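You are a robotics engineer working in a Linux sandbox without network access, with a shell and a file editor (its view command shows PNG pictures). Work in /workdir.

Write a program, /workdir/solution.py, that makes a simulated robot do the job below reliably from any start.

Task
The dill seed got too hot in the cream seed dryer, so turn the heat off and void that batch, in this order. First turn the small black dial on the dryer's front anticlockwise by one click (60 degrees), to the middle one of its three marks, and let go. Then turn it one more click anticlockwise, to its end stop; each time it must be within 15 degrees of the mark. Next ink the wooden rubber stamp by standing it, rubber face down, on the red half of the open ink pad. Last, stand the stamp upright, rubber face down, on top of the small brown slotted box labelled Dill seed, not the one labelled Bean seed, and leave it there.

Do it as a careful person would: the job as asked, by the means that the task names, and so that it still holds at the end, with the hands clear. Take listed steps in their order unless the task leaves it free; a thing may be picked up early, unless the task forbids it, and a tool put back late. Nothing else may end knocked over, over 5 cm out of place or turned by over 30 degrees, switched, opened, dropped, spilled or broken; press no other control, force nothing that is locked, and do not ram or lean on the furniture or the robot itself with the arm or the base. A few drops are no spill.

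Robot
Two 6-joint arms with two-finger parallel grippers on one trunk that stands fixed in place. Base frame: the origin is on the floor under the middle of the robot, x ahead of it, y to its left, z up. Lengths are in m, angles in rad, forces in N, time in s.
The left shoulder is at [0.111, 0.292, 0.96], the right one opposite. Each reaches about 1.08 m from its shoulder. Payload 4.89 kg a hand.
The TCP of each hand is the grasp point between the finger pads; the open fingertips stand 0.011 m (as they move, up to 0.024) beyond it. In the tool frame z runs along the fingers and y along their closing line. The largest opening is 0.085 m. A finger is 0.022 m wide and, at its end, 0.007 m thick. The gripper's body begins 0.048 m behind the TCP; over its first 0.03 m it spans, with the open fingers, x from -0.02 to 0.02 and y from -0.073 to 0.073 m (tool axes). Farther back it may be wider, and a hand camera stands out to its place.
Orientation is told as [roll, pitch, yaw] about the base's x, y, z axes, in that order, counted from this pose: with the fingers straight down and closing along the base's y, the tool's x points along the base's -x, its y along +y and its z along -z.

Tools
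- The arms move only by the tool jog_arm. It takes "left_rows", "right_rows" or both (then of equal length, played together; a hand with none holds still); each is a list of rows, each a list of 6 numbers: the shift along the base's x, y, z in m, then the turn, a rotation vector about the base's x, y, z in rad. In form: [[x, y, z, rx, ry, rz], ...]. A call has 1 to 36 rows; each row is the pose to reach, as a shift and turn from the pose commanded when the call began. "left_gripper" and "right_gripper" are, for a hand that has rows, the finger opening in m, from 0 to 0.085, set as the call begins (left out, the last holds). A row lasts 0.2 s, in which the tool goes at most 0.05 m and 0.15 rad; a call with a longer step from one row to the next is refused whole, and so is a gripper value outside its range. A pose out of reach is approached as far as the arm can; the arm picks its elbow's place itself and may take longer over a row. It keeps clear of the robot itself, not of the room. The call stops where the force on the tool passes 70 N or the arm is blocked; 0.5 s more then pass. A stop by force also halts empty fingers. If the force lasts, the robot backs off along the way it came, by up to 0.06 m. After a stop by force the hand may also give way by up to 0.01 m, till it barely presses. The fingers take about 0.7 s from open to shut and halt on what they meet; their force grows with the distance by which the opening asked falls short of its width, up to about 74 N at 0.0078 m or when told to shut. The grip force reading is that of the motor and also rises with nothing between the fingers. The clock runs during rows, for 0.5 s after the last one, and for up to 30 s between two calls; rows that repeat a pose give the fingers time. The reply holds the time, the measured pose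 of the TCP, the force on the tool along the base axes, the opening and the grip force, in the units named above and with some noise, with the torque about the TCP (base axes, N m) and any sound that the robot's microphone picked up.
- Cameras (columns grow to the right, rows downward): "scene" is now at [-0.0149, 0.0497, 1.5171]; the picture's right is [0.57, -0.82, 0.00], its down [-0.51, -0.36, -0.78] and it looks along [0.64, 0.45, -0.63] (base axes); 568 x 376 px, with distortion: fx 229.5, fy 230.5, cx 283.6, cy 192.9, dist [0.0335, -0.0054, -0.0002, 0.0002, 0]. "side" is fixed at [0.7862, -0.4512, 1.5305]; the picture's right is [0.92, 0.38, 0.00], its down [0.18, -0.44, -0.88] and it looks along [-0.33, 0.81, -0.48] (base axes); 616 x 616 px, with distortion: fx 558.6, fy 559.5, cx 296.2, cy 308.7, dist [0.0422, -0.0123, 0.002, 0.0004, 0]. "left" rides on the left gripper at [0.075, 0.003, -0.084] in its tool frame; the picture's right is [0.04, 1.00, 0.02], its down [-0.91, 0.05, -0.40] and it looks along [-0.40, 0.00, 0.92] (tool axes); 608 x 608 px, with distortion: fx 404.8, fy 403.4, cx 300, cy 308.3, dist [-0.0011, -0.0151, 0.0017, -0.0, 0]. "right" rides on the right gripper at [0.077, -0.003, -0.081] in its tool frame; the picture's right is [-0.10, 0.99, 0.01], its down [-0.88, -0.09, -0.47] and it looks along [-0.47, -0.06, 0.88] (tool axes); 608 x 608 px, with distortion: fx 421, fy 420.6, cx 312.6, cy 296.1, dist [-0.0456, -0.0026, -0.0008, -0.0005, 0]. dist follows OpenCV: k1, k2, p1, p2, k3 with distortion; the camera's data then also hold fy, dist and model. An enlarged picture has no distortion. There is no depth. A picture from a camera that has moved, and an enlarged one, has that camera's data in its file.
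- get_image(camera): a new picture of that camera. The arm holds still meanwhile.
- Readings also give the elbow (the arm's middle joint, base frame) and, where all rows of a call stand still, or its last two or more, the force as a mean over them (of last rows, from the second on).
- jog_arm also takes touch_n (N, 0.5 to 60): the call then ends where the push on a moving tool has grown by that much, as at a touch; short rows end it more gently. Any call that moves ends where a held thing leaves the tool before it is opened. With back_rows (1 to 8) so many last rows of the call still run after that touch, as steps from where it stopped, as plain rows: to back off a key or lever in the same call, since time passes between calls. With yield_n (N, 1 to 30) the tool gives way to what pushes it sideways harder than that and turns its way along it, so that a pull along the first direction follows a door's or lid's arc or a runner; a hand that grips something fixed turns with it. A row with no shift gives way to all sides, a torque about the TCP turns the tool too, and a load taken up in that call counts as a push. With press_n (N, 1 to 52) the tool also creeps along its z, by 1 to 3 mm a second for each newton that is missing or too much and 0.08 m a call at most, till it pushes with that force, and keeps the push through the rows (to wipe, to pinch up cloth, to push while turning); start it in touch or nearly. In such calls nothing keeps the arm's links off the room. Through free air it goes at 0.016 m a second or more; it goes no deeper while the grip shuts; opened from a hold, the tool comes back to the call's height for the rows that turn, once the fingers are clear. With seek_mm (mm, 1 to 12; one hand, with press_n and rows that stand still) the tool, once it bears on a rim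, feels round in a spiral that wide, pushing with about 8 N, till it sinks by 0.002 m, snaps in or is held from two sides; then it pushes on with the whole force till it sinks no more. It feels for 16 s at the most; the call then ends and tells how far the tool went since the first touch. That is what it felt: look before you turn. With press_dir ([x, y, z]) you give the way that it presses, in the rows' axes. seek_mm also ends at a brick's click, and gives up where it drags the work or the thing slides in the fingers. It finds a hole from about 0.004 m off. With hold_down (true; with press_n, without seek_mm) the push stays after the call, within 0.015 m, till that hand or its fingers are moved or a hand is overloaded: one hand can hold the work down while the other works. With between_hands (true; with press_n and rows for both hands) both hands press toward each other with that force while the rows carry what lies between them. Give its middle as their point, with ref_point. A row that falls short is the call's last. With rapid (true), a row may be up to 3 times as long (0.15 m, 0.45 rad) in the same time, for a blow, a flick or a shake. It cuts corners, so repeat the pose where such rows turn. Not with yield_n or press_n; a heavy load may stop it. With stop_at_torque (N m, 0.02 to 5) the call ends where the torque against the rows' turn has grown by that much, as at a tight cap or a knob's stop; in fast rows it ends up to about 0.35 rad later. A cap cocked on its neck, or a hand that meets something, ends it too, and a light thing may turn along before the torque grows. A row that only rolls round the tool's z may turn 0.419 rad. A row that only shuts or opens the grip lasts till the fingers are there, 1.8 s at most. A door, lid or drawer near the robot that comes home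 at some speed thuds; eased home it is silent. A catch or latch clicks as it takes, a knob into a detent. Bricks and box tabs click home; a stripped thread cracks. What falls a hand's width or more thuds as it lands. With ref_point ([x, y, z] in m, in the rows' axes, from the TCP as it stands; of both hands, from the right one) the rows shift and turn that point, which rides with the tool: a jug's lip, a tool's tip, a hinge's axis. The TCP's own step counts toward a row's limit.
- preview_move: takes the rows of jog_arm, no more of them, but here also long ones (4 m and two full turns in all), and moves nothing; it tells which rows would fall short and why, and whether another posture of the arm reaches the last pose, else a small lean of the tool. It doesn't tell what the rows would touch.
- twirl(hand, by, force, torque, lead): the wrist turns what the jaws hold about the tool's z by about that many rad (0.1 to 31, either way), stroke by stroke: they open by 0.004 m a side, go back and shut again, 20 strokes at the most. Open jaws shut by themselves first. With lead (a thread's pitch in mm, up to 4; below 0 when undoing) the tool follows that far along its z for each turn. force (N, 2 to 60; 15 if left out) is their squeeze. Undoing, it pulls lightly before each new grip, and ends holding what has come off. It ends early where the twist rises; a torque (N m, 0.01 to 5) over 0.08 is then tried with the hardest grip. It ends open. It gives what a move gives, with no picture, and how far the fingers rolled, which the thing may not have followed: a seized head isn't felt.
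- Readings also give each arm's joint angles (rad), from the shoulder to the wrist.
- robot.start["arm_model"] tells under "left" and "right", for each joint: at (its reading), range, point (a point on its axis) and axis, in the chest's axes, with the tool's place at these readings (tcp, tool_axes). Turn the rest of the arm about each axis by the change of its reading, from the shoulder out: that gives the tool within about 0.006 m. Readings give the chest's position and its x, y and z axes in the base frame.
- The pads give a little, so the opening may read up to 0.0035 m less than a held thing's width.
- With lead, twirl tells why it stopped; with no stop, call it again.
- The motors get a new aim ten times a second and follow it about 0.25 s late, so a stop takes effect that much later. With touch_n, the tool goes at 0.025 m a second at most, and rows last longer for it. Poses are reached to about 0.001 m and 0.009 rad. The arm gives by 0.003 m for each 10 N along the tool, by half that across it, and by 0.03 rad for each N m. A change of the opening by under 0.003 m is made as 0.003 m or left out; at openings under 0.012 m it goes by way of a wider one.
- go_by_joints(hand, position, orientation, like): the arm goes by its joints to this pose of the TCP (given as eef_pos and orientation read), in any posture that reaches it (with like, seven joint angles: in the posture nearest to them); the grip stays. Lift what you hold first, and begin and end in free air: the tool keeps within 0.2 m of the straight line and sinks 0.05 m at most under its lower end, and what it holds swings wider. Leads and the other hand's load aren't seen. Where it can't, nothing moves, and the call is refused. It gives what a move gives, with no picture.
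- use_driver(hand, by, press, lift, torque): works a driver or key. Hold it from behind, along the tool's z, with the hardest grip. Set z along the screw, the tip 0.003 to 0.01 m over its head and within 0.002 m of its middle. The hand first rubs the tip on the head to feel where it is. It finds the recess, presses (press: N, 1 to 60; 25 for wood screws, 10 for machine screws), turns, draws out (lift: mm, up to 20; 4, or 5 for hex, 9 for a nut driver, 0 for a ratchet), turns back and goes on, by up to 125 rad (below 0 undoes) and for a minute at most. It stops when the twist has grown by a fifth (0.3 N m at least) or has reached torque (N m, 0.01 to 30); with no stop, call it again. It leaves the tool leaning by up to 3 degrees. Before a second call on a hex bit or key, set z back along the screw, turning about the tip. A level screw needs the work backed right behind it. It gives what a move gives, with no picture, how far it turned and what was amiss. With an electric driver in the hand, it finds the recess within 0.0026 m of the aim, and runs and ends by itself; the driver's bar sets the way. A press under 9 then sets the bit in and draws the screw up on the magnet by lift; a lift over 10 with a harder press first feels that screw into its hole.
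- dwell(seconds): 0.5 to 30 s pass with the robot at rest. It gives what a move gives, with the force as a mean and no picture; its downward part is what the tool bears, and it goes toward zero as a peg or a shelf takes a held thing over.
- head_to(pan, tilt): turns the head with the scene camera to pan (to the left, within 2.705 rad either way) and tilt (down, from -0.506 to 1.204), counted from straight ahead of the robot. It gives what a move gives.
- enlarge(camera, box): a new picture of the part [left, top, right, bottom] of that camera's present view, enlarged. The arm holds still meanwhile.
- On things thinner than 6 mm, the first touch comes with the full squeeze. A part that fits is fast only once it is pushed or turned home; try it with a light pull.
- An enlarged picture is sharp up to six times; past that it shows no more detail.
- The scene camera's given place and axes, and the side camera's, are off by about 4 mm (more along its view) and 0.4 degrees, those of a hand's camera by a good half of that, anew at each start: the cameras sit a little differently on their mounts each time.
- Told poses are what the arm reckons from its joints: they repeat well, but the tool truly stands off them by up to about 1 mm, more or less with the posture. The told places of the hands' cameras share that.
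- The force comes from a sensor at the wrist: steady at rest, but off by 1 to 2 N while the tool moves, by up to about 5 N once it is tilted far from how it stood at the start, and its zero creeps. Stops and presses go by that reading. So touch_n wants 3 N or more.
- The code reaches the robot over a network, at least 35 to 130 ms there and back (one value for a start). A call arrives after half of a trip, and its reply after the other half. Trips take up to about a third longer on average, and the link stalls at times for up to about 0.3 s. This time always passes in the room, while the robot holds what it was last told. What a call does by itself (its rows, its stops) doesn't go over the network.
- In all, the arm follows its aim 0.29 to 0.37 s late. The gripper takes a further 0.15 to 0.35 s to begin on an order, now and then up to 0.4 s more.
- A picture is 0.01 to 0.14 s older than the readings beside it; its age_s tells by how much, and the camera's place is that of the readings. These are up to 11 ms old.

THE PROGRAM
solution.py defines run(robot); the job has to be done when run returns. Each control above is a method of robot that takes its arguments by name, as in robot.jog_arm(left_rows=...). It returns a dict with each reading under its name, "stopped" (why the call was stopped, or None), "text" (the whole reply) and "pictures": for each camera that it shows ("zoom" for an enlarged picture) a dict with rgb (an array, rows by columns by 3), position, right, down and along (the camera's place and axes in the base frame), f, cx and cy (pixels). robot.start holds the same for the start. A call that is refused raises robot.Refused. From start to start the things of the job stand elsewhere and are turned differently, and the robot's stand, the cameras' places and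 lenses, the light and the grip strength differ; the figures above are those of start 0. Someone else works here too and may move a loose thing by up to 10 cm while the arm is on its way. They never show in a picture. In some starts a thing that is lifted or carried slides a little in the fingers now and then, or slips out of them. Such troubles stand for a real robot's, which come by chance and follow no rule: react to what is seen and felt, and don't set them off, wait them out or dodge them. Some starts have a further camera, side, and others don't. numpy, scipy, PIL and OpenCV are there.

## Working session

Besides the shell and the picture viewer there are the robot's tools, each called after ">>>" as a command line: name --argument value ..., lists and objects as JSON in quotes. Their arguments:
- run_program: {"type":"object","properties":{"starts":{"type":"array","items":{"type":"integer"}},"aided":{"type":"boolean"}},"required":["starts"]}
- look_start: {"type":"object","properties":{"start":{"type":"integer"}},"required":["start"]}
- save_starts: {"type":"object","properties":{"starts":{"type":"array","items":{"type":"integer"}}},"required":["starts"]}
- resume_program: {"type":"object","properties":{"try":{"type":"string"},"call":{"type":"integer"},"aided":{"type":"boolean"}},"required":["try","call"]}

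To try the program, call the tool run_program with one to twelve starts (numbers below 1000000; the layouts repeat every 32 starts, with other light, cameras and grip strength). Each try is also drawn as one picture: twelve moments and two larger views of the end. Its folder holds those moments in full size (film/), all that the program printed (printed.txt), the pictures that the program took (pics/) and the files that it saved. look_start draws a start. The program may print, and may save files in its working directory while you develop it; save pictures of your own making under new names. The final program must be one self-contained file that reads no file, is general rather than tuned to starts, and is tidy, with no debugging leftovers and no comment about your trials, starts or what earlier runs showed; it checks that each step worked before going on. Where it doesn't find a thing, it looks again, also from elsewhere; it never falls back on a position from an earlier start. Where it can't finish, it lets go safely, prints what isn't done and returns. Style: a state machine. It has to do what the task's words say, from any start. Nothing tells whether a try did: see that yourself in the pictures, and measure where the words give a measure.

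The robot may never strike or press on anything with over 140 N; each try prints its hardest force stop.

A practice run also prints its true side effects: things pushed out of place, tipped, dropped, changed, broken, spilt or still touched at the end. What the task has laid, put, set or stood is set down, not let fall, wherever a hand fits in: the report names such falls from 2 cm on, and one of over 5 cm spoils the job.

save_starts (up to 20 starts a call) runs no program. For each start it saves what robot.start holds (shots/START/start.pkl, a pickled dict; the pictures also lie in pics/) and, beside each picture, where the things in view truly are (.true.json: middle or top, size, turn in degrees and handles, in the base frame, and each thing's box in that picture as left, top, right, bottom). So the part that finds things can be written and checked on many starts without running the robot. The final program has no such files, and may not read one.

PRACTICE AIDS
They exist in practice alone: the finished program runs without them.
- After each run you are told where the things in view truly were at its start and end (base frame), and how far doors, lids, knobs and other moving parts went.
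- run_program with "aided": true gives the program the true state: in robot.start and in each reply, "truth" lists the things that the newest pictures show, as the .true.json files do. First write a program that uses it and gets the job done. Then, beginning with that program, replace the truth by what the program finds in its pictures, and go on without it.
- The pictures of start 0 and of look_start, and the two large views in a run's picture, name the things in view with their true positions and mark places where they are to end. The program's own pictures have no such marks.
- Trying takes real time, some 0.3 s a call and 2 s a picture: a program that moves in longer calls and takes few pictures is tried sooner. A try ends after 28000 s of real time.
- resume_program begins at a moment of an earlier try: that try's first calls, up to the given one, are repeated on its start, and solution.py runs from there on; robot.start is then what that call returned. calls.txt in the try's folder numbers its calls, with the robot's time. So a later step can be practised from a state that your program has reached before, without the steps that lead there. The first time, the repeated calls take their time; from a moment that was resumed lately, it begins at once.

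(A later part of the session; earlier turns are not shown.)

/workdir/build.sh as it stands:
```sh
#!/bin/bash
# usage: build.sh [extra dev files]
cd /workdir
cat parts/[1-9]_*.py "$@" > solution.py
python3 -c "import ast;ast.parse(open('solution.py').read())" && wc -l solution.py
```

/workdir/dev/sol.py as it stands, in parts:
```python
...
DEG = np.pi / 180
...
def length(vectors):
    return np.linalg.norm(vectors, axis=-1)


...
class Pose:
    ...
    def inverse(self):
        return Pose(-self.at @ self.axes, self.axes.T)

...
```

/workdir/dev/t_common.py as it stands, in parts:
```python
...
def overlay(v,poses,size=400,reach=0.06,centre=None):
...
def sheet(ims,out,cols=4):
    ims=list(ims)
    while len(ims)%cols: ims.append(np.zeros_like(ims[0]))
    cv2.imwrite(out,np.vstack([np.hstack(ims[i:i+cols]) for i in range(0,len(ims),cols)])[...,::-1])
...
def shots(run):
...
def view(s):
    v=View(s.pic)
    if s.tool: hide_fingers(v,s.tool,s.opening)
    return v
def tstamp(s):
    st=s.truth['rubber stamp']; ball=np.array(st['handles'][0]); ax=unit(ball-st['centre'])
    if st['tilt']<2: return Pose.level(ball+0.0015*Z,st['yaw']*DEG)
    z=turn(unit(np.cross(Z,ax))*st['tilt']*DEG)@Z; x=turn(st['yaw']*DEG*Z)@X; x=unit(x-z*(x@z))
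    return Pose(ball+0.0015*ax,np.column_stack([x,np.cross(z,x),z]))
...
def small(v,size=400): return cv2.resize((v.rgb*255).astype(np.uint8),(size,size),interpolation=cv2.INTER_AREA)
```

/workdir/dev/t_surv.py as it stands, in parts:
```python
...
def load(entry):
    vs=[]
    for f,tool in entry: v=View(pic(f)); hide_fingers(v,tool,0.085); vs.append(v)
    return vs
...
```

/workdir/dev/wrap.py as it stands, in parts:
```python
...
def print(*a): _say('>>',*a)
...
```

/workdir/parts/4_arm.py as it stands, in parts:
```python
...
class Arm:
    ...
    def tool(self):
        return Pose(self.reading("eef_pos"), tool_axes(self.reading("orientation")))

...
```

>>> run_program --starts '[163,107,47,35,1,70,64]' --aided true

```text
start 163: the program ran to its end; ended at 291 s after 109 calls; force stops 0; side effects: none; picture: runs/021_start163/film.png
truly, at the start (base frame, m): seed dryer heat dial middle [0.736, 0.337, 1.106], turned to 60.0 degrees (shut -60.0, open 60.0); rubber stamp middle [0.726, -0.213, 0.893], turned 90.0 degrees; ink pad top [0.707, -0.415, 0.868], turned -16.0 degrees; seed drying box middle [0.722, -0.108, 0.869], turned -15.0 degrees; seed dryer start key middle [0.763, 0.133, 1.106], slid to -0.0 (shut 0.0, open 0.003)
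truly, at the end (base frame, m): seed dryer heat dial middle [0.736, 0.337, 1.106], turned to -59.9 degrees (shut -60.0, open 60.0); rubber stamp middle [0.723, -0.109, 0.923], turned 166.0 degrees; ink pad top [0.707, -0.415, 0.868], turned -16.0 degrees; seed drying box middle [0.722, -0.108, 0.869], turned -15.0 degrees
truly, parts that move: seed dryer heat dial turns from -60 (shut) to 60 (open) degrees: 60 at the start, -59.9 to 60 on the way, -59.9 at the end; seed dryer start key slides from 0 (shut) to 3 (open) mm: -0 at the start, -0 to -0 on the way, -0 at the end; seed dryer door turns from 0 (shut) to 100 (open) degrees: 0 at the start, 0 to 0 on the way, 0 at the end; disc polisher start key slides from 0 (shut) to 3 (open) mm: -0 at the start, -0 to -0 on the way, -0 at the end; disc polisher lid turns from 0 (shut) to 95 (open) degrees: -0 at the start, -0 to -0 on the way, -0 at the end; tape eraser erase key slides from 0 (shut) to 3 (open) mm: -0 at the start, -0 to -0 on the way, -0 at the end; badge press arm turns from 0 (shut) to 32 (open) degrees: -0 at the start, -0 to -0 on the way, -0 at the end
The job is done. cpu 138

start 107: the program ran to its end; ended at 297 s after 109 calls; force stops 0; side effects: none; picture: runs/021_start107/film.png
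truly, at the start (base frame, m): seed dryer heat dial middle [0.73, 0.426, 1.121], turned to 60.0 degrees (shut -60.0, open 60.0); rubber stamp middle [0.736, -0.155, 0.908], turned -8.0 degrees; ink pad top [0.71, -0.347, 0.883], turned 30.0 degrees; seed drying box middle [0.681, -0.032, 0.884], turned 103.0 degrees
truly, at the end (base frame, m): seed dryer heat dial middle [0.73, 0.426, 1.121], turned to -59.7 degrees (shut -60.0, open 60.0); rubber stamp middle [0.681, -0.032, 0.938], turned 103.0 degrees; ink pad top [0.71, -0.347, 0.883], turned 30.0 degrees; seed drying box middle [0.681, -0.031, 0.884], turned 103.0 degrees
truly, parts that move: seed dryer heat dial turns from -60 (shut) to 60 (open) degrees: 60 at the start, -59.7 to 60 on the way, -59.7 at the end; seed dryer start key slides from 0 (shut) to 3 (open) mm: -0 at the start, -0 to -0 on the way, -0 at the end; seed dryer door turns from 0 (shut) to 100 (open) degrees: 0 at the start, 0 to 0 on the way, 0 at the end; disc polisher start key slides from 0 (shut) to 3 (open) mm: -0 at the start, -0 to -0 on the way, -0 at the end; disc polisher lid turns from 0 (shut) to 95 (open) degrees: -0 at the start, -0 to -0 on the way, -0 at the end; tape eraser erase key slides from 0 (shut) to 3 (open) mm: -0 at the start, -0 to -0 on the way, -0 at the end; badge press arm turns from 0 (shut) to 32 (open) degrees: -0 at the start, -0 to -0 on the way, -0 at the end
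The job is done. cpu 141

start 47: the program ran to its end; ended at 397 s after 147 calls; force stops 0; side effects: none; picture: runs/021_start47/film.png
truly, at the start (base frame, m): seed dryer heat dial middle [0.837, 0.319, 1.108], turned to 60.0 degrees (shut -60.0, open 60.0); rubber stamp middle [0.676, -0.247, 0.895], turned 100.0 degrees; ink pad top [0.683, -0.401, 0.87], turned 58.0 degrees; seed drying box middle [0.714, -0.118, 0.871], turned -107.0 degrees
truly, at the end (base frame, m): seed dryer heat dial middle [0.837, 0.319, 1.108], turned to -59.4 degrees (shut -60.0, open 60.0); rubber stamp middle [0.714, -0.118, 0.925], turned 73.0 degrees; ink pad top [0.683, -0.401, 0.87], turned 58.0 degrees; seed drying box middle [0.714, -0.118, 0.871], turned -107.0 degrees
truly, parts that move: seed dryer heat dial turns from -60 (shut) to 60 (open) degrees: 60 at the start, -59.4 to 60 on the way, -59.4 at the end; seed dryer start key slides from 0 (shut) to 3 (open) mm: -0 at the start, -0 to -0 on the way, -0 at the end; seed dryer door turns from 0 (shut) to 100 (open) degrees: 0 at the start, 0 to 0 on the way, 0 at the end; disc polisher start key slides from 0 (shut) to 3 (open) mm: -0 at the start, -0 to -0 on the way, -0 at the end; disc polisher lid turns from 0 (shut) to 95 (open) degrees: -0 at the start, -0 to -0 on the way, -0 at the end; tape eraser erase key slides from 0 (shut) to 3 (open) mm: -0 at the start, -0 to -0 on the way, -0 at the end; badge press arm turns from 0 (shut) to 32 (open) degrees: -0 at the start, -0 to -0 on the way, -0 at the end
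Setback in CARRY_STAMP: the stamp has slipped out of the fingers
The job is done. cpu 197

start 35: the program ran to its end; ended at 286 s after 109 calls; force stops 0; side effects: none; picture: runs/021_start35/film.png
truly, at the start (base frame, m): seed dryer heat dial middle [0.736, 0.337, 1.106], turned to 60.0 degrees (shut -60.0, open 60.0); rubber stamp middle [0.726, -0.213, 0.893], turned 90.0 degrees; ink pad top [0.707, -0.415, 0.868], turned -16.0 degrees; seed drying box middle [0.722, -0.108, 0.869], turned -15.0 degrees; seed dryer start key middle [0.763, 0.133, 1.106], slid to -0.0 (shut 0.0, open 0.003)
truly, at the end (base frame, m): seed dryer heat dial middle [0.736, 0.337, 1.106], turned to -60.0 degrees (shut -60.0, open 60.0); rubber stamp middle [0.723, -0.108, 0.923], turned 166.0 degrees; ink pad top [0.707, -0.415, 0.868], turned -16.0 degrees; seed drying box middle [0.722, -0.108, 0.869], turned -15.0 degrees
truly, parts that move: seed dryer heat dial turns from -60 (shut) to 60 (open) degrees: 60 at the start, -60 to 60 on the way, -60 at the end; seed dryer start key slides from 0 (shut) to 3 (open) mm: -0 at the start, -0 to -0 on the way, -0 at the end; seed dryer door turns from 0 (shut) to 100 (open) degrees: 0 at the start, 0 to 0 on the way, 0 at the end; disc polisher start key slides from 0 (shut) to 3 (open) mm: -0 at the start, -0 to -0 on the way, -0 at the end; disc polisher lid turns from 0 (shut) to 95 (open) degrees: -0 at the start, -0 to -0 on the way, -0 at the end; tape eraser erase key slides from 0 (shut) to 3 (open) mm: -0 at the start, -0 to -0 on the way, -0 at the end; badge press arm turns from 0 (shut) to 32 (open) degrees: -0 at the start, -0 to -0 on the way, -0 at the end
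The job is done. cpu 137

start 1: the program ran to its end; ended at 304 s after 115 calls; force stops 0; side effects: none; picture: runs/021_start1/film.png
truly, at the start (base frame, m): seed dryer heat dial middle [0.702, 0.489, 1.119], turned to 60.0 degrees (shut -60.0, open 60.0); rubber stamp middle [0.724, 0.007, 0.906], turned -166.0 degrees; ink pad top [0.685, -0.184, 0.881], turned -74.0 degrees; seed drying box middle [0.649, 0.275, 0.882], turned 30.0 degrees
truly, at the end (base frame, m): seed dryer heat dial middle [0.702, 0.489, 1.119], turned to -59.8 degrees (shut -60.0, open 60.0); rubber stamp middle [0.649, 0.274, 0.936], turned 34.0 degrees; ink pad top [0.685, -0.184, 0.881], turned -74.0 degrees; seed drying box middle [0.649, 0.275, 0.882], turned 30.0 degrees
truly, parts that move: seed dryer heat dial turns from -60 (shut) to 60 (open) degrees: 60 at the start, -59.8 to 60 on the way, -59.8 at the end; seed dryer start key slides from 0 (shut) to 3 (open) mm: -0 at the start, -0 to -0 on the way, -0 at the end; seed dryer door turns from 0 (shut) to 100 (open) degrees: 0 at the start, 0 to 0 on the way, 0 at the end; disc polisher start key slides from 0 (shut) to 3 (open) mm: -0 at the start, -0 to -0 on the way, -0 at the end; disc polisher lid turns from 0 (shut) to 95 (open) degrees: -0 at the start, -0 to -0 on the way, -0 at the end; tape eraser erase key slides from 0 (shut) to 3 (open) mm: -0 at the start, -0 to -0 on the way, -0 at the end
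The job is done. cpu 137

start 70: the program ran to its end; ended at 288 s after 109 calls; force stops 0; side effects: none; picture: runs/021_start70/film.png
truly, at the start (base frame, m): seed dryer heat dial middle [0.768, -0.246, 1.113], turned to 60.0 degrees (shut -60.0, open 60.0); rubber stamp middle [0.292, -0.598, 0.9], turned -31.0 degrees; ink pad top [0.194, -0.758, 0.875], turned -61.0 degrees; seed drying box middle [0.406, -0.542, 0.876], turned 60.0 degrees
truly, at the end (base frame, m): seed dryer heat dial middle [0.768, -0.246, 1.113], turned to -60.0 degrees (shut -60.0, open 60.0); rubber stamp middle [0.405, -0.543, 0.93], turned -121.0 degrees; ink pad top [0.194, -0.759, 0.875], turned -61.0 degrees; seed drying box middle [0.406, -0.542, 0.876], turned 60.0 degrees; seed dryer start key middle [0.628, -0.396, 1.113], slid to -0.0 (shut 0.0, open 0.003); disc polisher start key middle [0.499, -0.649, 0.903], slid to -0.0 (shut 0.0, open 0.003)
truly, parts that move: seed dryer heat dial turns from -60 (shut) to 60 (open) degrees: 60 at the start, -60 to 60 on the way, -60 at the end; seed dryer start key slides from 0 (shut) to 3 (open) mm: -0 at the start, -0 to -0 on the way, -0 at the end; disc polisher start key slides from 0 (shut) to 3 (open) mm: -0 at the start, -0 to -0 on the way, -0 at the end; seed dryer door turns from 0 (shut) to 100 (open) degrees: 0 at the start, 0 to 0 on the way, 0 at the end; disc polisher lid turns from 0 (shut) to 95 (open) degrees: -0 at the start, -0 to -0 on the way, -0 at the end; tape eraser erase key slides from 0 (shut) to 3 (open) mm: -0 at the start, -0 to -0 on the way, -0 at the end; badge press arm turns from 0 (shut) to 32 (open) degrees: -0 at the start, -0 to -0 on the way, -0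 at the end
The job is done. cpu 141

start 64: the program ran to its end; ended at 294 s after 107 calls; force stops 0; side effects: none; picture: runs/021_start64/film.png
truly, at the start (base frame, m): seed dryer heat dial middle [0.318, 0.793, 1.112], turned to 60.0 degrees (shut -60.0, open 60.0); rubber stamp middle [0.62, 0.302, 0.899], turned -43.0 degrees; ink pad top [0.745, 0.149, 0.874], turned -39.0 degrees; seed drying box middle [0.631, 0.423, 0.875], turned 79.0 degrees; seed dryer start key middle [0.46, 0.646, 1.112], slid to -0.0 (shut 0.0, open 0.003)
truly, at the end (base frame, m): seed dryer heat dial middle [0.317, 0.793, 1.112], turned to -59.2 degrees (shut -60.0, open 60.0); rubber stamp middle [0.63, 0.423, 0.929], turned -102.0 degrees; ink pad top [0.745, 0.149, 0.874], turned -39.0 degrees; seed drying box middle [0.631, 0.423, 0.875], turned 79.0 degrees; seed dryer start key middle [0.46, 0.646, 1.112], slid to -0.0 (shut 0.0, open 0.003); seed dryer door middle [0.401, 0.724, 0.972], turned to 0.0 degrees (shut 0.0, open 100.0); seed dryer middle [0.499, 0.818, 1.002], turned -47.0 degrees; seed drying box middle [0.481, 0.502, 0.875], turned -47.0 degrees
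truly, parts that move: seed dryer heat dial turns from -60 (shut) to 60 (open) degrees: 60 at the start, -59.2 to 60 on the way, -59.2 at the end; seed dryer start key slides from 0 (shut) to 3 (open) mm: -0 at the start, -0 to -0 on the way, -0 at the end; seed dryer door turns from 0 (shut) to 100 (open) degrees: 0 at the start, 0 to 0 on the way, 0 at the end; disc polisher start key slides from 0 (shut) to 3 (open) mm: -0 at the start, -0 to -0 on the way, -0 at the end; disc polisher lid turns from 0 (shut) to 95 (open) degrees: -0 at the start, -0 to -0 on the way, -0 at the end; tape eraser erase key slides from 0 (shut) to 3 (open) mm: -0 at the start, -0 to -0 on the way, -0 at the end; badge press arm turns from 0 (shut) to 32 (open) degrees: -0 at the start, -0 to -0 on the way, -0 at the end
The job is done. cpu 136
```

```bash
cd /workdir/dev; cat > t_hold.py <<'E'
from t_common import *
for run in sorted(glob.glob(f'/workdir/runs/{sys.argv[1]}_*')):
    S=shots(run); print(run.split('/')[-1],end=' '); last=None
    for i,s in S.items():
        if s.tool and 0.022<s.opening<0.036 and s.state in('check_load','stand_stamp'):
            f=s.r[s.cam+'_finger_force']
            if 'rubber stamp' in s.now:
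                p=s.tool.inverse()@tstamp(s)
                if last is None or length(p.at-last.at)>0.0015 or length(p.axes[:,2]-last.axes[:,2])>0.03: print(f'#{i}',p.at*1000,(p.axes[:2,2]/DEG).round(),end='')
                last=p
            print(f'{f:.0f}N',end=' ')
    print()
E
OMP_NUM_THREADS=1 python3 t_hold.py 021; sed -n '/^PICK_STAMP/,$p' ../runs/021_start47/trace.txt | cut -c1-150 | head -60
```

```text
021_start1 20N 20N 20N 17N 17N #97 [-1.4  0.5  7.8] [-15.  -1.]18N 18N 18N #105 [-0.6 -0.1  6.9] [-15.   1.]17N 
021_start107 #70 [ 0.4 -0.6  7.3] [-0. -0.]17N 18N 17N #91 [-0.3 -0.2  8.9] [ 0. -0.]17N 16N 17N 17N 
021_start163 #70 [-0.2  0.7  7.7] [ 0. -0.]19N 18N 18N 18N 18N 18N 18N 
021_start35 #70 [ 0.  -1.7  7.9] [ 0. -0.]22N 22N 22N #91 [-0.9 -1.3  8.3] [-0.  0.]19N 19N 19N 20N 
021_start47 #68 [-0.3  0.5  6.8] [ 0. -0.]16N 17N #87 [-0.6 -0.2  8.7] [0. 0.]16N 16N 16N 
021_start64 #68 [-0.3  0.7  6.6] [-0. -0.]17N 18N 17N #89 [0.3 0.4 4.7] [0. 0.]18N 18N 18N 18N 
021_start70 #70 [0.  0.6 5.8] [-0. -0.]21N 21N 21N #91 [-0.2 -0.5  8.3] [0. 0.]21N 20N 21N 20N 
PICK_STAMP #61 right t 130.3 op 0.0851 0.0 F [ 0.2  0.4 -0.1]
    plan_pick #61 ('right', [0.0, 0.0, 9.0]) 0.6s
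    stamp_in_place #63 (True, 0.51, 'err [-0.7, -0.5, -0.8] tilt 2/0 dyaw -3')
    stamp_in_place #65 (True, 0.56, 'err [0.8, -0.4, -5.0] tilt 1/0 dyaw 1')
CARRY_STAMP #66 right t 157.5 op 0.0311 16.6 F [ 0.4 -0.6  0.3]
CHECK_LOAD #67 right t 162.7 op 0.0311 16.5 F [ 0.5  0.9 -1. ]
    slide_in #68 ('steady', 'err [-0.3, -0.3, -2.4] tilt 0/0 dyaw -1') 3.1s
FIND_TARGET #68 right t 162.7 op 0.0311 16.5 F [ 0.5  0.9 -1. ]
    find_tops #69 ('pad', [(0.84, [-1, -1, -2])]) 1.4s
    spot_target #69 (True, 0.84, [-1, -1, -2])
STAND_STAMP #69 right t 162.7 op 0.0311 16.5 F [ 0.5  0.9 -1. ]
   stop: stopped in row 25 (right hand): the force on the tool changed by as much as was asked; the
    find_tops #72 ('pad', [(0.85, [-1, -1, -2])]) 1.5s
    spot_target #72 (True, 0.85, [-1, -1, -2])
CHECK_STAMP #74 right t 181.1 op 0.0517 0.1 F [ 0.5 -0.3 -0.8]
    find_stamp #80 (0.6, 'err [-0.8, -0.6, -1.4] tilt 1/0 dyaw -1') 15.8s
    find_tops #80 ('pad', [(0.88, [-1, -1, -2])]) 4.7s
    spot_target #80 (True, 0.88, [-1, -1, -2])
>> Done: ink the stamp on the pad.
PICK_STAMP #80 right t 189.6 op 0.0851 0.0 F [1.  0.3 0.3]
    plan_pick #80 ('right', [0.0, -0.0, -17.0]) 0.7s
    stamp_in_place #82 (True, 0.57, 'err [-0.4, -0.3, -1.4] tilt 2/0 dyaw -1')
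    stamp_in_place #84 (True, 0.63, 'err [-1.3, 0.7, -1.4] tilt 3/0 dyaw 0')
CARRY_STAMP #85 right t 223.2 op 0.0311 16.4 F [-0.2  0.   0.8]
CHECK_LOAD #86 right t 227.6 op 0.0311 15.9 F [ 0.3  0.  -1.1]
    slide_in #87 ('steady', 'err [-0.3, 0.3, -0.6] tilt 0/0 dyaw -0') 3.3s
CARRY_STAMP #87 right t 227.6 op 0.0311 15.9 F [ 0.3  0.  -1.1]
   stop: stopped in row 10 (right hand): the held thing left the tool; the commanded pose is now th
>> Setback in CARRY_STAMP: the stamp has slipped out of the fingers
RECOVER #88 right t 233.4 op 0.0272 0.0 F [-0.1  0.  -0.3]
WITHDRAW #88 right t 233.4 op 0.0272 0.0 F [-0.1  0.  -0.3]
SURVEY_BENCH #92 right t 242.9 op 0.0851 0.0 F [ 0.6  0.6 -0.8]
    find_stamp #98 (0.56, 'err [-1.2, -1.4, -1.3] tilt 1/0 dyaw -1') 16.9s
    find_tops #98 ('pad', [(0.91, [-1, -2, -2])]) 9.9s
    find_tops #98 ('box', [(0.96, [9, 122, -2]), (0.95, [0, -1, -2])]) 11.7s
SPOT_BYSTANDERS #98 right t 252.0 op 0.0851 0.1 F [ 0.6  0.2 -0.9]
    find_bystanders #114 (8, []) 1.9s
READ_LABELS #114 right t 296.9 op 0.0851 0.0 F [ 0.5 -0.2 -1. ]
    read_label #117 Bean 0.0s
    read_label #120 Dill 0.0s
CHECK_STAMP #120 right t 302.8 op 0.0851 0.0 F [ 0.2  0.3 -0.8]
    find_stamp #126 (0.61, 'err [-1.2, -0.3, -1.0] tilt 2/0 dyaw -1') 14.8s
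PICK_STAMP #126 right t 311.4 op 0.0851 0.0 F [ 0.3  0.4 -0.5]
    plan_pick #126 ('right', [0.0, -0.0, -18.0]) 0.6s
    stamp_in_place #128 (True, 0.59, 'err [2.0, -0.7, -3.6] tilt 1/0 dyaw -1')
    stamp_in_place #130 (True, 0.64, 'err [-0.3, 0.3, -1.9] tilt 2/0 dyaw 0')
CARRY_STAMP #131 right t 339.1 op 0.0311 16.1 F [ 1.2 -0.4  0. ]
CHECK_LOAD #132 right t 343.8 op 0.0311 16.3 F [ 0.6 -0.2 -1.3]
    slide_in #133 ('steady', 'err [-0.4, -0.8, -0.6] tilt 0/0 dyaw 0') 3.0s
FIND_TARGET #133 right t 343.8 op 0.0311 16.3 F [ 0.6 -0.2 -1.3]
    find_tops #134 ('box', [(0.93, [8, 123, -2]), (0.83, [-1, 0, -2])]) 1.9s
    spot_target #134 (True, 0.83, [-1, 0, -2])
STAND_STAMP #134 right t 343.8 op 0.0311 16.3 F [ 0.6 -0.2 -1.3]
   stop: stopped in row 14 (right hand): the force on the tool changed by as much as was asked; the
    find_tops #137 ('box', [(0.91, [8, 123, -2]), (0.85, [0, 0, -2])]) 1.8s
    spot_target #137 (True, 0.85, [0, 0, -2])
CHECK_STAMP #139 right t 360.1 op 0.0517 0.2 F [ 0.5 -0.7 -0.7]
    find_stamp #145 (0.57, 'err [-0.6, -0.8, -1.8] tilt 2/0 dyaw -1') 14.7s
    find_tops #145 ('box', [(0.96, [8, 123, -2]), (0.86, [-1, -1, -2])]) 5.6s
    spot_target #145 (True, 0.86, [-1, -1, -2])
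```

```bash
cd /workdir; cat dev/drop.py; ./build.sh dev/wrap.py dev/drop.py
```

```text
# ---- development: tip the stamp over once, on the bench, to practise the recovery
_rng=np.random.default_rng(); _ONCE=[1]
_carry=Job.carry_stamp
def _tip(self):
    if _ONCE and self.has_load():
        _ONCE.pop(); t=self.arm.tool; st=self.stamp; best=None
        for _ in range(400):
            yaw=st.yaw+_rng.uniform(-1.2,1.2); s=_rng.choice([-1,1])
            foot=Pose.level(st.place(FOOT)+np.append(_rng.uniform(-0.04,0.04,2),0),yaw)
            lie=foot.place([[0,-s*0.08,0.016],[0,-s*0.05,0.016],[0.03,-s*0.02,0.016],[-0.03,-s*0.02,0.016],[0.03,s*0.015,0.016],[-0.03,s*0.015,0.016]])
            r=self.room; r.blocks=r.blocks[1:]
            if r.gaps(lie-0.01*Z).min()<0.02 or self.bench.local(lie)[:,0].min()<-0.14: continue
            ax=turn(s*0.66*foot.axes[:,0])@foot.axes
            p=Pose(foot.at+0.013*Z-ax@FOOT,ax)@self.held.inverse()
            if self.arm.can_pass([t.shifted(0.04*Z),p.shifted(0.04*Z),p,p.backed(0.05)],self.room,0.06): best=p; break
        if best is None: _say('>> NO DROP'); return _carry(self)
        _say('>> TIP dir',round(wrap(bearing(ax[:,2])-self.bench.yaw)/DEG))
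        self.arm.carry([t.shifted(0.04*Z),p.shifted(0.04*Z),p]); self.arm.feel_toward(p.shifted(-0.01*Z),0.0015)
        self.arm.set_opening(0.06); self.arm.move(self.arm.tool.backed(0.05),stride=0.01); self.arm.move(t.shifted(0.05*Z),opening=ON_BALL)
    return _carry(self)
Job.carry_stamp=_tip
Job.MOST_SETBACKS=4
1627 solution.py
```

```bash
cd /workdir; sed -i 's/opening=ON_BALL/opening=0.029/' dev/drop.py; ./build.sh dev/wrap.py dev/drop.py
```

```text
1627 solution.py
```

>>> run_program --starts '[64,67,70,74,79]' --aided true

```text
start 64: the program ran to its end; ended at 425 s after 155 calls; force stops 0; side effects: none; picture: runs/022_start64/film.png
truly, at the start (base frame, m): seed dryer heat dial middle [0.318, 0.793, 1.112], turned to 60.0 degrees (shut -60.0, open 60.0); rubber stamp middle [0.62, 0.302, 0.899], turned -43.0 degrees; ink pad top [0.745, 0.149, 0.874], turned -39.0 degrees; seed drying box middle [0.631, 0.423, 0.875], turned 79.0 degrees; seed dryer start key middle [0.46, 0.646, 1.112], slid to -0.0 (shut 0.0, open 0.003)
truly, at the end (base frame, m): seed dryer heat dial middle [0.317, 0.793, 1.112], turned to -59.7 degrees (shut -60.0, open 60.0); rubber stamp middle [0.632, 0.422, 0.929], turned -99.0 degrees; ink pad top [0.745, 0.149, 0.874], turned -39.0 degrees; seed drying box middle [0.631, 0.423, 0.875], turned 79.0 degrees; seed dryer start key middle [0.46, 0.646, 1.112], slid to -0.0 (shut 0.0, open 0.003); seed dryer door middle [0.401, 0.724, 0.972], turned to 0.0 degrees (shut 0.0, open 100.0); seed dryer middle [0.499, 0.818, 1.002], turned -47.0 degrees; seed drying box middle [0.481, 0.502, 0.875], turned -47.0 degrees
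truly, parts that move: seed dryer heat dial turns from -60 (shut) to 60 (open) degrees: 60 at the start, -59.7 to 60 on the way, -59.7 at the end; seed dryer start key slides from 0 (shut) to 3 (open) mm: -0 at the start, -0 to -0 on the way, -0 at the end; seed dryer door turns from 0 (shut) to 100 (open) degrees: 0 at the start, 0 to 0 on the way, 0 at the end; disc polisher start key slides from 0 (shut) to 3 (open) mm: -0 at the start, -0 to -0 on the way, -0 at the end; disc polisher lid turns from 0 (shut) to 95 (open) degrees: -0 at the start, -0 to -0 on the way, -0 at the end; tape eraser erase key slides from 0 (shut) to 3 (open) mm: -0 at the start, -0 to -0 on the way, -0 at the end; badge press arm turns from 0 (shut) to 32 (open) degrees: -0 at the start, -0 to -0 on the way, -0 at the end
TIP dir -28
Setback in CARRY_STAMP: the stamp has slipped out of the fingers
The job is done. cpu 197

start 67: the program ran to its end; ended at 577 s after 226 calls; force stops 0; side effects: none; picture: runs/022_start67/film.png
truly, at the start (base frame, m): seed dryer heat dial middle [0.736, 0.337, 1.106], turned to 60.0 degrees (shut -60.0, open 60.0); rubber stamp middle [0.726, -0.213, 0.893], turned 90.0 degrees; ink pad top [0.707, -0.415, 0.868], turned -16.0 degrees; seed drying box middle [0.722, -0.108, 0.869], turned -15.0 degrees; seed dryer start key middle [0.763, 0.133, 1.106], slid to -0.0 (shut 0.0, open 0.003)
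truly, at the end (base frame, m): seed dryer heat dial middle [0.736, 0.337, 1.106], turned to -60.0 degrees (shut -60.0, open 60.0); rubber stamp middle [0.724, -0.105, 0.923], turned -14.0 degrees; ink pad top [0.708, -0.408, 0.868], turned -19.0 degrees; seed drying box middle [0.722, -0.108, 0.869], turned -15.0 degrees
truly, parts that move: seed dryer heat dial turns from -60 (shut) to 60 (open) degrees: 60 at the start, -60 to 60 on the way, -60 at the end; seed dryer start key slides from 0 (shut) to 3 (open) mm: -0 at the start, -0 to -0 on the way, -0 at the end; seed dryer door turns from 0 (shut) to 100 (open) degrees: 0 at the start, 0 to 0 on the way, 0 at the end; disc polisher start key slides from 0 (shut) to 3 (open) mm: -0 at the start, -0 to -0 on the way, -0 at the end; disc polisher lid turns from 0 (shut) to 95 (open) degrees: -0 at the start, -0 to -0 on the way, -0 at the end; tape eraser erase key slides from 0 (shut) to 3 (open) mm: -0 at the start, -0 to -0 on the way, -0 at the end; badge press arm turns from 0 (shut) to 32 (open) degrees: -0 at the start, -0 to -0 on the way, -0 at the end
TIP dir 124
Setback in CARRY_STAMP: the stamp has slipped out of the fingers
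Setback in CARRY_STAMP: the stamp has slipped out of the fingers
The job is done. cpu 275

start 70: the program ran to its end; ended at 682 s after 238 calls; force stops 0; side effects: stamp tipped; stamp was dropped, not set down; picture: runs/022_start70/film.png
truly, at the start (base frame, m): seed dryer heat dial middle [0.768, -0.246, 1.113], turned to 60.0 degrees (shut -60.0, open 60.0); rubber stamp middle [0.292, -0.598, 0.9], turned -31.0 degrees; ink pad top [0.194, -0.758, 0.875], turned -61.0 degrees; seed drying box middle [0.406, -0.542, 0.876], turned 60.0 degrees
truly, at the end (base frame, m): seed dryer heat dial middle [0.768, -0.246, 1.113], turned to -60.0 degrees (shut -60.0, open 60.0); rubber stamp middle [0.145, -0.771, 0.882], turned -78.0 degrees; ink pad top [0.183, -0.744, 0.875], turned -66.0 degrees; seed drying box middle [0.406, -0.542, 0.876], turned 60.0 degrees; seed dryer start key middle [0.628, -0.396, 1.113], slid to -0.0 (shut 0.0, open 0.003); disc polisher start key middle [0.499, -0.649, 0.903], slid to -0.0 (shut 0.0, open 0.003)
truly, parts that move: seed dryer heat dial turns from -60 (shut) to 60 (open) degrees: 60 at the start, -60 to 60 on the way, -60 at the end; seed dryer start key slides from 0 (shut) to 3 (open) mm: -0 at the start, -0 to -0 on the way, -0 at the end; disc polisher start key slides from 0 (shut) to 3 (open) mm: -0 at the start, -0 to -0 on the way, -0 at the end; seed dryer door turns from 0 (shut) to 100 (open) degrees: 0 at the start, 0 to 0 on the way, 0 at the end; disc polisher lid turns from 0 (shut) to 95 (open) degrees: -0 at the start, -0 to -0 on the way, -0 at the end; tape eraser erase key slides from 0 (shut) to 3 (open) mm: -0 at the start, -0 to -0 on the way, -0 at the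 end; badge press arm turns from 0 (shut) to 32 (open) degrees: -0 at the start, -0 to -0 on the way, -0 at the end
TIP dir -89
Setback in CARRY_STAMP: the stamp has slipped out of the fingers
Setback in PICK_STAMP: the fingers met something on the way round the ball
Setback in CARRY_STAMP: the stamp has slipped out of the fingers
Setback in SURVEY_BENCH: the stamp, the ink pad and the boxes are not all to be seen
Setback in SURVEY_BENCH: the stamp, the ink pad and the boxes are not all to be seen
Not done: stand the stamp on the Dill seed box. cpu 395

start 74: the program ran to its end; ended at 537 s after 221 calls; force stops 0; side effects: stamp tipped; picture: runs/022_start74/film.png
truly, at the start (base frame, m): seed dryer heat dial middle [0.771, 0.428, 1.119], turned to 60.0 degrees (shut -60.0, open 60.0); rubber stamp middle [0.692, -0.159, 0.906], turned -96.0 degrees; ink pad top [0.721, -0.241, 0.881], turned -166.0 degrees; seed drying box middle [0.698, -0.044, 0.882], turned -140.0 degrees
truly, at the end (base frame, m): seed dryer heat dial middle [0.771, 0.428, 1.119], turned to -59.7 degrees (shut -60.0, open 60.0); rubber stamp middle [0.687, -0.13, 0.882], turned -110.0 degrees; ink pad top [0.721, -0.241, 0.881], turned -166.0 degrees; seed drying box middle [0.698, -0.044, 0.882], turned -140.0 degrees
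truly, parts that move: seed dryer heat dial turns from -60 (shut) to 60 (open) degrees: 60 at the start, -59.7 to 60 on the way, -59.7 at the end; seed dryer start key slides from 0 (shut) to 3 (open) mm: -0 at the start, -0 to -0 on the way, -0 at the end; seed dryer door turns from 0 (shut) to 100 (open) degrees: 0 at the start, 0 to 0 on the way, 0 at the end; disc polisher start key slides from 0 (shut) to 3 (open) mm: -0 at the start, -0 to -0 on the way, -0 at the end; disc polisher lid turns from 0 (shut) to 95 (open) degrees: -0 at the start, -0 to -0 on the way, -0 at the end; tape eraser erase key slides from 0 (shut) to 3 (open) mm: -0 at the start, -0 to -0 on the way, -0 at the end; badge press arm turns from 0 (shut) to 32 (open) degrees: -0 at the start, -0 to -0 on the way, -0 at the end
TIP dir 156
Setback in CARRY_STAMP: the stamp has slipped out of the fingers
Setback in PICK_STAMP: there is no free way to take the stamp and stand it
Setback in PICK_STAMP: there is no free way to take the stamp and stand it
Setback in PICK_STAMP: there is no free way to take the stamp and stand it
Setback in PICK_STAMP: there is no free way to take the stamp and stand it
Not done: ink the stamp on the pad; stand the stamp on the Dill seed box. cpu 289

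start 79: the program ran to its end; ended at 415 s after 155 calls; force stops 0; side effects: none; picture: runs/022_start79/film.png
truly, at the start (base frame, m): seed dryer heat dial middle [0.837, 0.319, 1.108], turned to 60.0 degrees (shut -60.0, open 60.0); rubber stamp middle [0.676, -0.247, 0.895], turned 100.0 degrees; ink pad top [0.683, -0.401, 0.87], turned 58.0 degrees; seed drying box middle [0.714, -0.118, 0.871], turned -107.0 degrees
truly, at the end (base frame, m): seed dryer heat dial middle [0.837, 0.319, 1.108], turned to -59.5 degrees (shut -60.0, open 60.0); rubber stamp middle [0.713, -0.118, 0.925], turned 73.0 degrees; ink pad top [0.683, -0.401, 0.87], turned 58.0 degrees; seed drying box middle [0.714, -0.118, 0.871], turned -107.0 degrees
truly, parts that move: seed dryer heat dial turns from -60 (shut) to 60 (open) degrees: 60 at the start, -59.5 to 60 on the way, -59.5 at the end; seed dryer start key slides from 0 (shut) to 3 (open) mm: -0 at the start, -0 to -0 on the way, -0 at the end; seed dryer door turns from 0 (shut) to 100 (open) degrees: 0 at the start, 0 to 0 on the way, 0 at the end; disc polisher start key slides from 0 (shut) to 3 (open) mm: -0 at the start, -0 to -0 on the way, -0 at the end; disc polisher lid turns from 0 (shut) to 95 (open) degrees: -0 at the start, -0 to -0 on the way, -0 at the end; tape eraser erase key slides from 0 (shut) to 3 (open) mm: -0 at the start, -0 to -0 on the way, -0 at the end; badge press arm turns from 0 (shut) to 32 (open) degrees: -0 at the start, -0 to -0 on the way, -0 at the end
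TIP dir -11
Setback in CARRY_STAMP: the stamp has slipped out of the fingers
The job is done. cpu 202
```

```bash
cd /workdir/dev; OMP_NUM_THREADS=1 python3 t_hold.py 022; for s in 70 67; do echo == $s; sed -n '/TIP/,$p' ../runs/022_start$s/trace.txt | grep -v "find_tops\|read_label\|^RECOVER\|^SPOT\|^READ\|^CHECK_LOAD" | sed 's/ F \[.*//; s/stopped in //' | cut -c1-110 | head -52; done; echo == 74;  grep "find_stamp\|find_byst" ../runs/022_start74/trace.txt | tail -3
```

```text
022_start64 #117 [-2.7  0.2 12.7] [-50.  -2.]15N 16N 16N #137 [-1.6  0.2  7.5] [0. 0.]18N 18N 18N 18N 
022_start67 #171 [ 5.3 -1.2 17. ] [-50.  -5.]21N 20N #189 [-1.  -1.1  8.7] [0. 0.]23N 23N 24N #210 [ 0.1 -0.8  8.9] [ 1. -4.]22N #212 [-0.4 -1.2  8.7] [-1. -4.]23N #216 [ 0.2 -0.7  8.7] [ 1. -3.]23N 
022_start70 #165 [ 2.4  0.3 15.1] [40. -0.]20N 20N 
022_start74 
022_start79 #117 [-1.1 -0.6 13.6] [-50.  -2.]18N 17N 17N #137 [-0.1 -0.1  7.9] [-0. -0.]20N 19N 19N 19N 
== 70
>> TIP dir -89
   stop: row 6 (right hand): the force on the tool changed by as much as was asked; the 
CARRY_STAMP #73 right t 161.4 op 0.0288 0.0
>> Setback in CARRY_STAMP: the stamp has slipped out of the fingers
WITHDRAW #74 right t 165.1 op 0.0288 0.1
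SURVEY_BENCH #78 right t 173.5 op 0.0851 0.1
    find_stamp #84 (0.66, 'err [0.5, 1.1, 1.5] tilt 90/89 dyaw 0') 17.1s
    find_bystanders #102 (9, [[-30, -1002, 0, 26, -960, 125], [-60, -1002, 0, 26, -958, 240]]) 2.3s
CHECK_STAMP #108 right t 232.6 op 0.0851 0.1
    find_stamp #114 (0.68, 'err [1.8, 0.6, -2.4] tilt 91/89 dyaw 0') 5.8s
PICK_STAMP #114 right t 241.0 op 0.0851 0.0
    plan_pick #114 ('right', [16.0, -26.0, 31.0]) 0.3s
    stamp_in_place #116 (True, 0.56, 'err [1.8, 0.9, 0.5] tilt 93/89 dyaw 1')
   stop: row 14 (right hand): the force on the tool changed by as much as was asked; the
>> Setback in PICK_STAMP: the fingers met something on the way round the ball
WITHDRAW #117 right t 256.3 op 0.0525 0.1
SURVEY_BENCH #121 right t 264.9 op 0.0851 0.0
    find_stamp #127 (0.67, 'err [0.7, 1.0, 1.6] tilt 90/89 dyaw 1') 17.1s
    find_bystanders #145 (9, [[-28, -1001, 0, 26, -961, 125], [-62, -1001, 0, 26, -957, 240]]) 2.3s
CHECK_STAMP #151 right t 324.3 op 0.0851 0.1
    find_stamp #157 (0.67, 'err [2.0, 0.3, -2.3] tilt 90/89 dyaw 1') 5.7s
PICK_STAMP #157 right t 333.1 op 0.0851 0.1
    plan_pick #157 ('right', [24.0, -39.0, 32.0]) 0.3s
    stamp_in_place #159 (True, 0.65, 'err [2.2, 1.0, 0.6] tilt 87/89 dyaw 0')
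   stop: row 15 (right hand): the force on the tool changed by as much as was asked; the
    stamp_in_place #162 (True, 0.65, 'err [2.3, 2.2, 0.2] tilt 91/89 dyaw 0')
CARRY_STAMP #163 right t 352.1 op 0.0317 12.5
    slide_in #165 ('steady', 'err [-1.6, -1.4, -1.4] tilt 0/1 dyaw -1') 2.9s
FIND_TARGET #165 right t 360.1 op 0.0307 20.0
STAND_STAMP #165 right t 360.1 op 0.0307 20.0
   stop: row 25 (right hand): the force on the tool changed by as much as was asked; the
    spot_target #168 (False, 0.42, [9, -15, -1])
CHECK_STAMP #170 right t 375.7 op 0.0528 0.1
    find_stamp #176 (0.67, 'err [-0.2, 1.3, -0.8] tilt 1/0 dyaw 0') 10.2s
    spot_target #176 (True, 0.81, [-1, 0, -1])
>> Done: ink the stamp on the pad.
PICK_STAMP #176 right t 385.8 op 0.0851 0.0
    plan_pick #176 ('right', [0.0, -0.0, -28.0]) 0.5s
    stamp_in_place #178 (True, 0.65, 'err [-0.0, 1.1, -1.9] tilt 1/0 dyaw 1')
    stamp_in_place #180 (True, 0.71, 'err [0.0, 0.8, -1.6] tilt 0/0 dyaw 1')
   stop: row 3 (right hand): the held thing left the tool; the commanded pose is now the
CARRY_STAMP #181 right t 412.2 op 0.0307 17.5
   stop: row 7 (right hand): the held thing left the tool; the commanded pose is now the
>> Setback in CARRY_STAMP: the stamp has slipped out of the fingers
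WITHDRAW #182 right t 414.2 op 0.0288 0.0
SURVEY_BENCH #186 right t 422.8 op 0.0851 0.0
    find_stamp #192 (0.43, 'err [357.2, 392.5, 19.7] tilt 32/107 dyaw -65') 17.4s
>> Setback in SURVEY_BENCH: the stamp, the ink pad and the boxes are not all to be seen
WITHDRAW #210 right t 526.7 op 0.0851 0.1
SURVEY_BENCH #212 right t 552.7 op 0.0851 0.2
    find_stamp #218 (0.43, 'err [265.5, 52.0, 16.2] tilt 72/107 dyaw 68') 16.7s
>> Setback in SURVEY_BENCH: the stamp, the ink pad and the boxes are not all to be seen
== 67
>> TIP dir 124
   stop: row 7 (right hand): the force on the tool changed by as much as was asked; the 
CARRY_STAMP #76 right t 176.0 op 0.0283 0.2
>> Setback in CARRY_STAMP: the stamp has slipped out of the fingers
WITHDRAW #77 right t 179.7 op 0.0288 0.4
SURVEY_BENCH #81 right t 188.5 op 0.0853 0.0
    find_stamp #87 (0.57, 'err [1.3, -0.5, 1.3] tilt 85/89 dyaw -0') 17.4s
    find_bystanders #105 (9, [[-148, -975, 0, -110, -935, 125], [-172, -975, 0, -110, -923, 240]]) 2.2s
CHECK_STAMP #111 right t 247.8 op 0.0853 0.0
    find_stamp #117 (0.61, 'err [2.0, -0.8, -0.3] tilt 86/89 dyaw -0') 15.0s
PICK_STAMP #117 right t 255.6 op 0.0853 0.1
    plan_pick #117 ('right', [-9.0, -7.0, 129.0]) 0.1s
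    stamp_in_place #119 (True, 0.72, 'err [2.2, -1.1, 0.5] tilt 88/89 dyaw -0')
    stamp_in_place #121 (True, 0.75, 'err [1.8, -0.7, 0.5] tilt 85/89 dyaw -1')
CARRY_STAMP #122 right t 283.8 op 0.0313 21.9
   stop: row 16 (right hand): the held thing left the tool; the commanded pose is now th
>> Setback in CARRY_STAMP: the stamp has slipped out of the fingers
WITHDRAW #123 right t 287.4 op 0.0296 1.4
SURVEY_BENCH #127 right t 297.4 op 0.0853 0.0
    find_stamp #133 (0.64, 'err [-1.9, 2.5, 0.8] tilt 87/89 dyaw -0') 17.8s
    find_bystanders #151 (9, [[-148, -975, 0, -110, -935, 125], [-172, -975, 0, -110, -923, 240]]) 2.2s
CHECK_STAMP #157 right t 356.5 op 0.0853 0.1
    find_stamp #163 (0.68, 'err [-1.3, 2.7, 0.5] tilt 86/89 dyaw -0') 14.5s
PICK_STAMP #163 right t 364.8 op 0.0853 0.0
    plan_pick #163 ('right', [23.0, 13.0, -60.0]) 0.1s
    stamp_in_place #165 (True, 0.69, 'err [-1.0, 2.5, -0.1] tilt 89/89 dyaw 0')
    stamp_in_place #167 (True, 0.72, 'err [-1.1, 2.2, 0.7] tilt 88/89 dyaw -0')
CARRY_STAMP #168 right t 392.2 op 0.0313 22.5
    slide_in #171 ('steady', 'err [2.1, 0.4, 5.4] tilt 0/5 dyaw 1') 3.3s
FIND_TARGET #171 right t 403.6 op 0.0309 20.7
STAND_STAMP #171 right t 403.6 op 0.0309 20.7
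   stop: row 20 (right hand): the force on the tool changed by as much as was asked; the
    spot_target #174 (False, 0.35, [-2, -6, -1])
CHECK_STAMP #176 right t 418.2 op 0.0527 0.0
    find_stamp #182 (0.69, 'err [0.2, 0.6, -0.8] tilt 1/0 dyaw -0') 7.7s
    spot_target #182 (True, 0.78, [0, 0, -1])
PICK_STAMP #182 right t 427.7 op 0.0853 0.1
    plan_pick #182 ('right', [0.0, 0.0, 56.0]) 0.6s
    stamp_in_place #184 (True, 0.67, 'err [0.7, 0.6, -1.1] tilt 1/0 dyaw -0')
    stamp_in_place #186 (True, 0.76, 'err [0.7, 0.2, -1.3] tilt 1/0 dyaw -0')
CARRY_STAMP #187 right t 451.3 op 0.0313 23.3
    slide_in #189 ('steady', 'err [-0.0, 1.3, -1.0] tilt 0/0 dyaw -1') 3.0s
FIND_TARGET #189 right t 457.3 op 0.0313 22.8
    spot_target #190 (True, 0.82, [1, 0, -1])
STAND_STAMP #190 right t 457.3 op 0.0313 22.8
   stop: row 25 (right hand): the force on the tool changed by as much as was asked; the
    spot_target #193 (True, 0.79, [1, 0, -1])
CHECK_STAMP #195 right t 474.6 op 0.0525 0.1
    find_stamp #201 (0.68, 'err [-0.4, 1.1, -0.3] tilt 0/0 dyaw 0') 10.2s
    spot_target #201 (True, 0.82, [0, 1, -1])
>> Done: ink the stamp on the pad.
PICK_STAMP #201 right t 482.7 op 0.0853 0.0
== 74
    find_stamp #191 (0.64, 'err [1.7, -1.0, -4.2] tilt 92/89 dyaw -1') 16.8s
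    find_bystanders #207 (8, []) 1.7s
    find_stamp #219 (0.69, 'err [1.8, -0.4, -4.4] tilt 93/89 dyaw -1') 9.9s
```

```bash
cd /workdir/dev; cat > t_70.py <<'E'
from t_common import *
log=pickle.load(open('/workdir/runs/022_start70/log.pkl','rb'))
for i in (116,117,160,161,163,167,179,181,182):
    n,k,r,s=log[i]
    if n=='jog_arm': print(i,s,k.get('right_gripper'),len(k['right_rows']),*[r[x] for x in('clock','right_eef_pos','right_ft_force','right_opening','right_finger_force')])
S=shots('022_start70')
for i in (114,123,157,162,165,168,176,180,188,190,192):
    if i in S: print(i,[(n[:3],t.get('centre') or t.get('top'),t['yaw'],t.get('tilt')) for n,t in S[i].now.items() if n in('rubber stamp','ink pad')])
ims=[overlay(view(S[i]),[tstamp(S[i])],330,0.11) for i in (116,162,168,180,190,192)]+[small(view(S[i]),330) for i in(190,192)]
sheet(ims,'/tmp/a.png',4)
E
OMP_NUM_THREADS=1 python3 t_70.py
```

```text
117 pick_stamp None 15 256.3 [0.215, -0.6573, 0.8922] [0.3, 0.5, -2.1] 0.0525 0.1
160 pick_stamp None 15 348.9 [0.2145, -0.6572, 0.8867] [-1.9, 1.2, 3.9] 0.0525 0.1
161 pick_stamp None 3 350.2 [0.2144, -0.6573, 0.8898] [-0.2, 0.5, -2.8] 0.0525 0.0
163 pick_stamp 0.0289 3 352.1 [0.2144, -0.6573, 0.89] [-0.1, 0.7, -1.6] 0.0317 12.5
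167 stand_stamp None 36 370.4 [0.2061, -0.7542, 0.9465] [2.4, -1.9, 1.6] 0.0307 20.0
179 pick_stamp None 15 409.7 [0.1932, -0.7571, 0.9451] [0.7, -0.6, 0.4] 0.0525 0.0
181 pick_stamp 0.0289 3 412.2 [0.1932, -0.757, 0.9454] [0.7, -0.5, 0.8] 0.0307 17.5
182 carry_stamp None 18 414.2 [0.2093, -0.7402, 0.9782] [0.8, -1.1, -0.4] 0.0288 0.0
114 [('ink', [0.194, -0.759, 0.875], -62.0, None), ('rub', [0.242, -0.641, 0.876], -59.0, 89)]
123 [('ink', [0.194, -0.757, 0.875], -61.0, None), ('rub', [0.242, -0.641, 0.876], -59.0, 89)]
157 [('ink', [0.194, -0.757, 0.875], -61.0, None), ('rub', [0.242, -0.641, 0.876], -59.0, 89)]
162 [('ink', [0.195, -0.757, 0.875], -61.0, None), ('rub', [0.242, -0.641, 0.876], -59.0, 89)]
165 [('ink', [0.182, -0.743, 0.875], -67.0, None), ('rub', [0.194, -0.757, 0.946], -72.0, 1)]
168 [('ink', [0.183, -0.743, 0.875], -67.0, None), ('rub', [0.194, -0.757, 0.914], -72.0, 1)]
176 [('ink', [0.183, -0.743, 0.875], -67.0, None), ('rub', [0.194, -0.758, 0.914], -73.0, 0)]
180 [('ink', [0.183, -0.743, 0.875], -67.0, None), ('rub', [0.194, -0.758, 0.914], -73.0, 0)]
188 [('ink', [0.183, -0.744, 0.875], -66.0, None), ('rub', [0.145, -0.771, 0.882], -78.0, 107)]
190 [('ink', [0.183, -0.744, 0.875], -66.0, None), ('rub', [0.145, -0.771, 0.882], -78.0, 107)]
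192 [('ink', [0.183, -0.744, 0.875], -66.0, None), ('rub', [0.145, -0.771, 0.882], -78.0, 107)]
```

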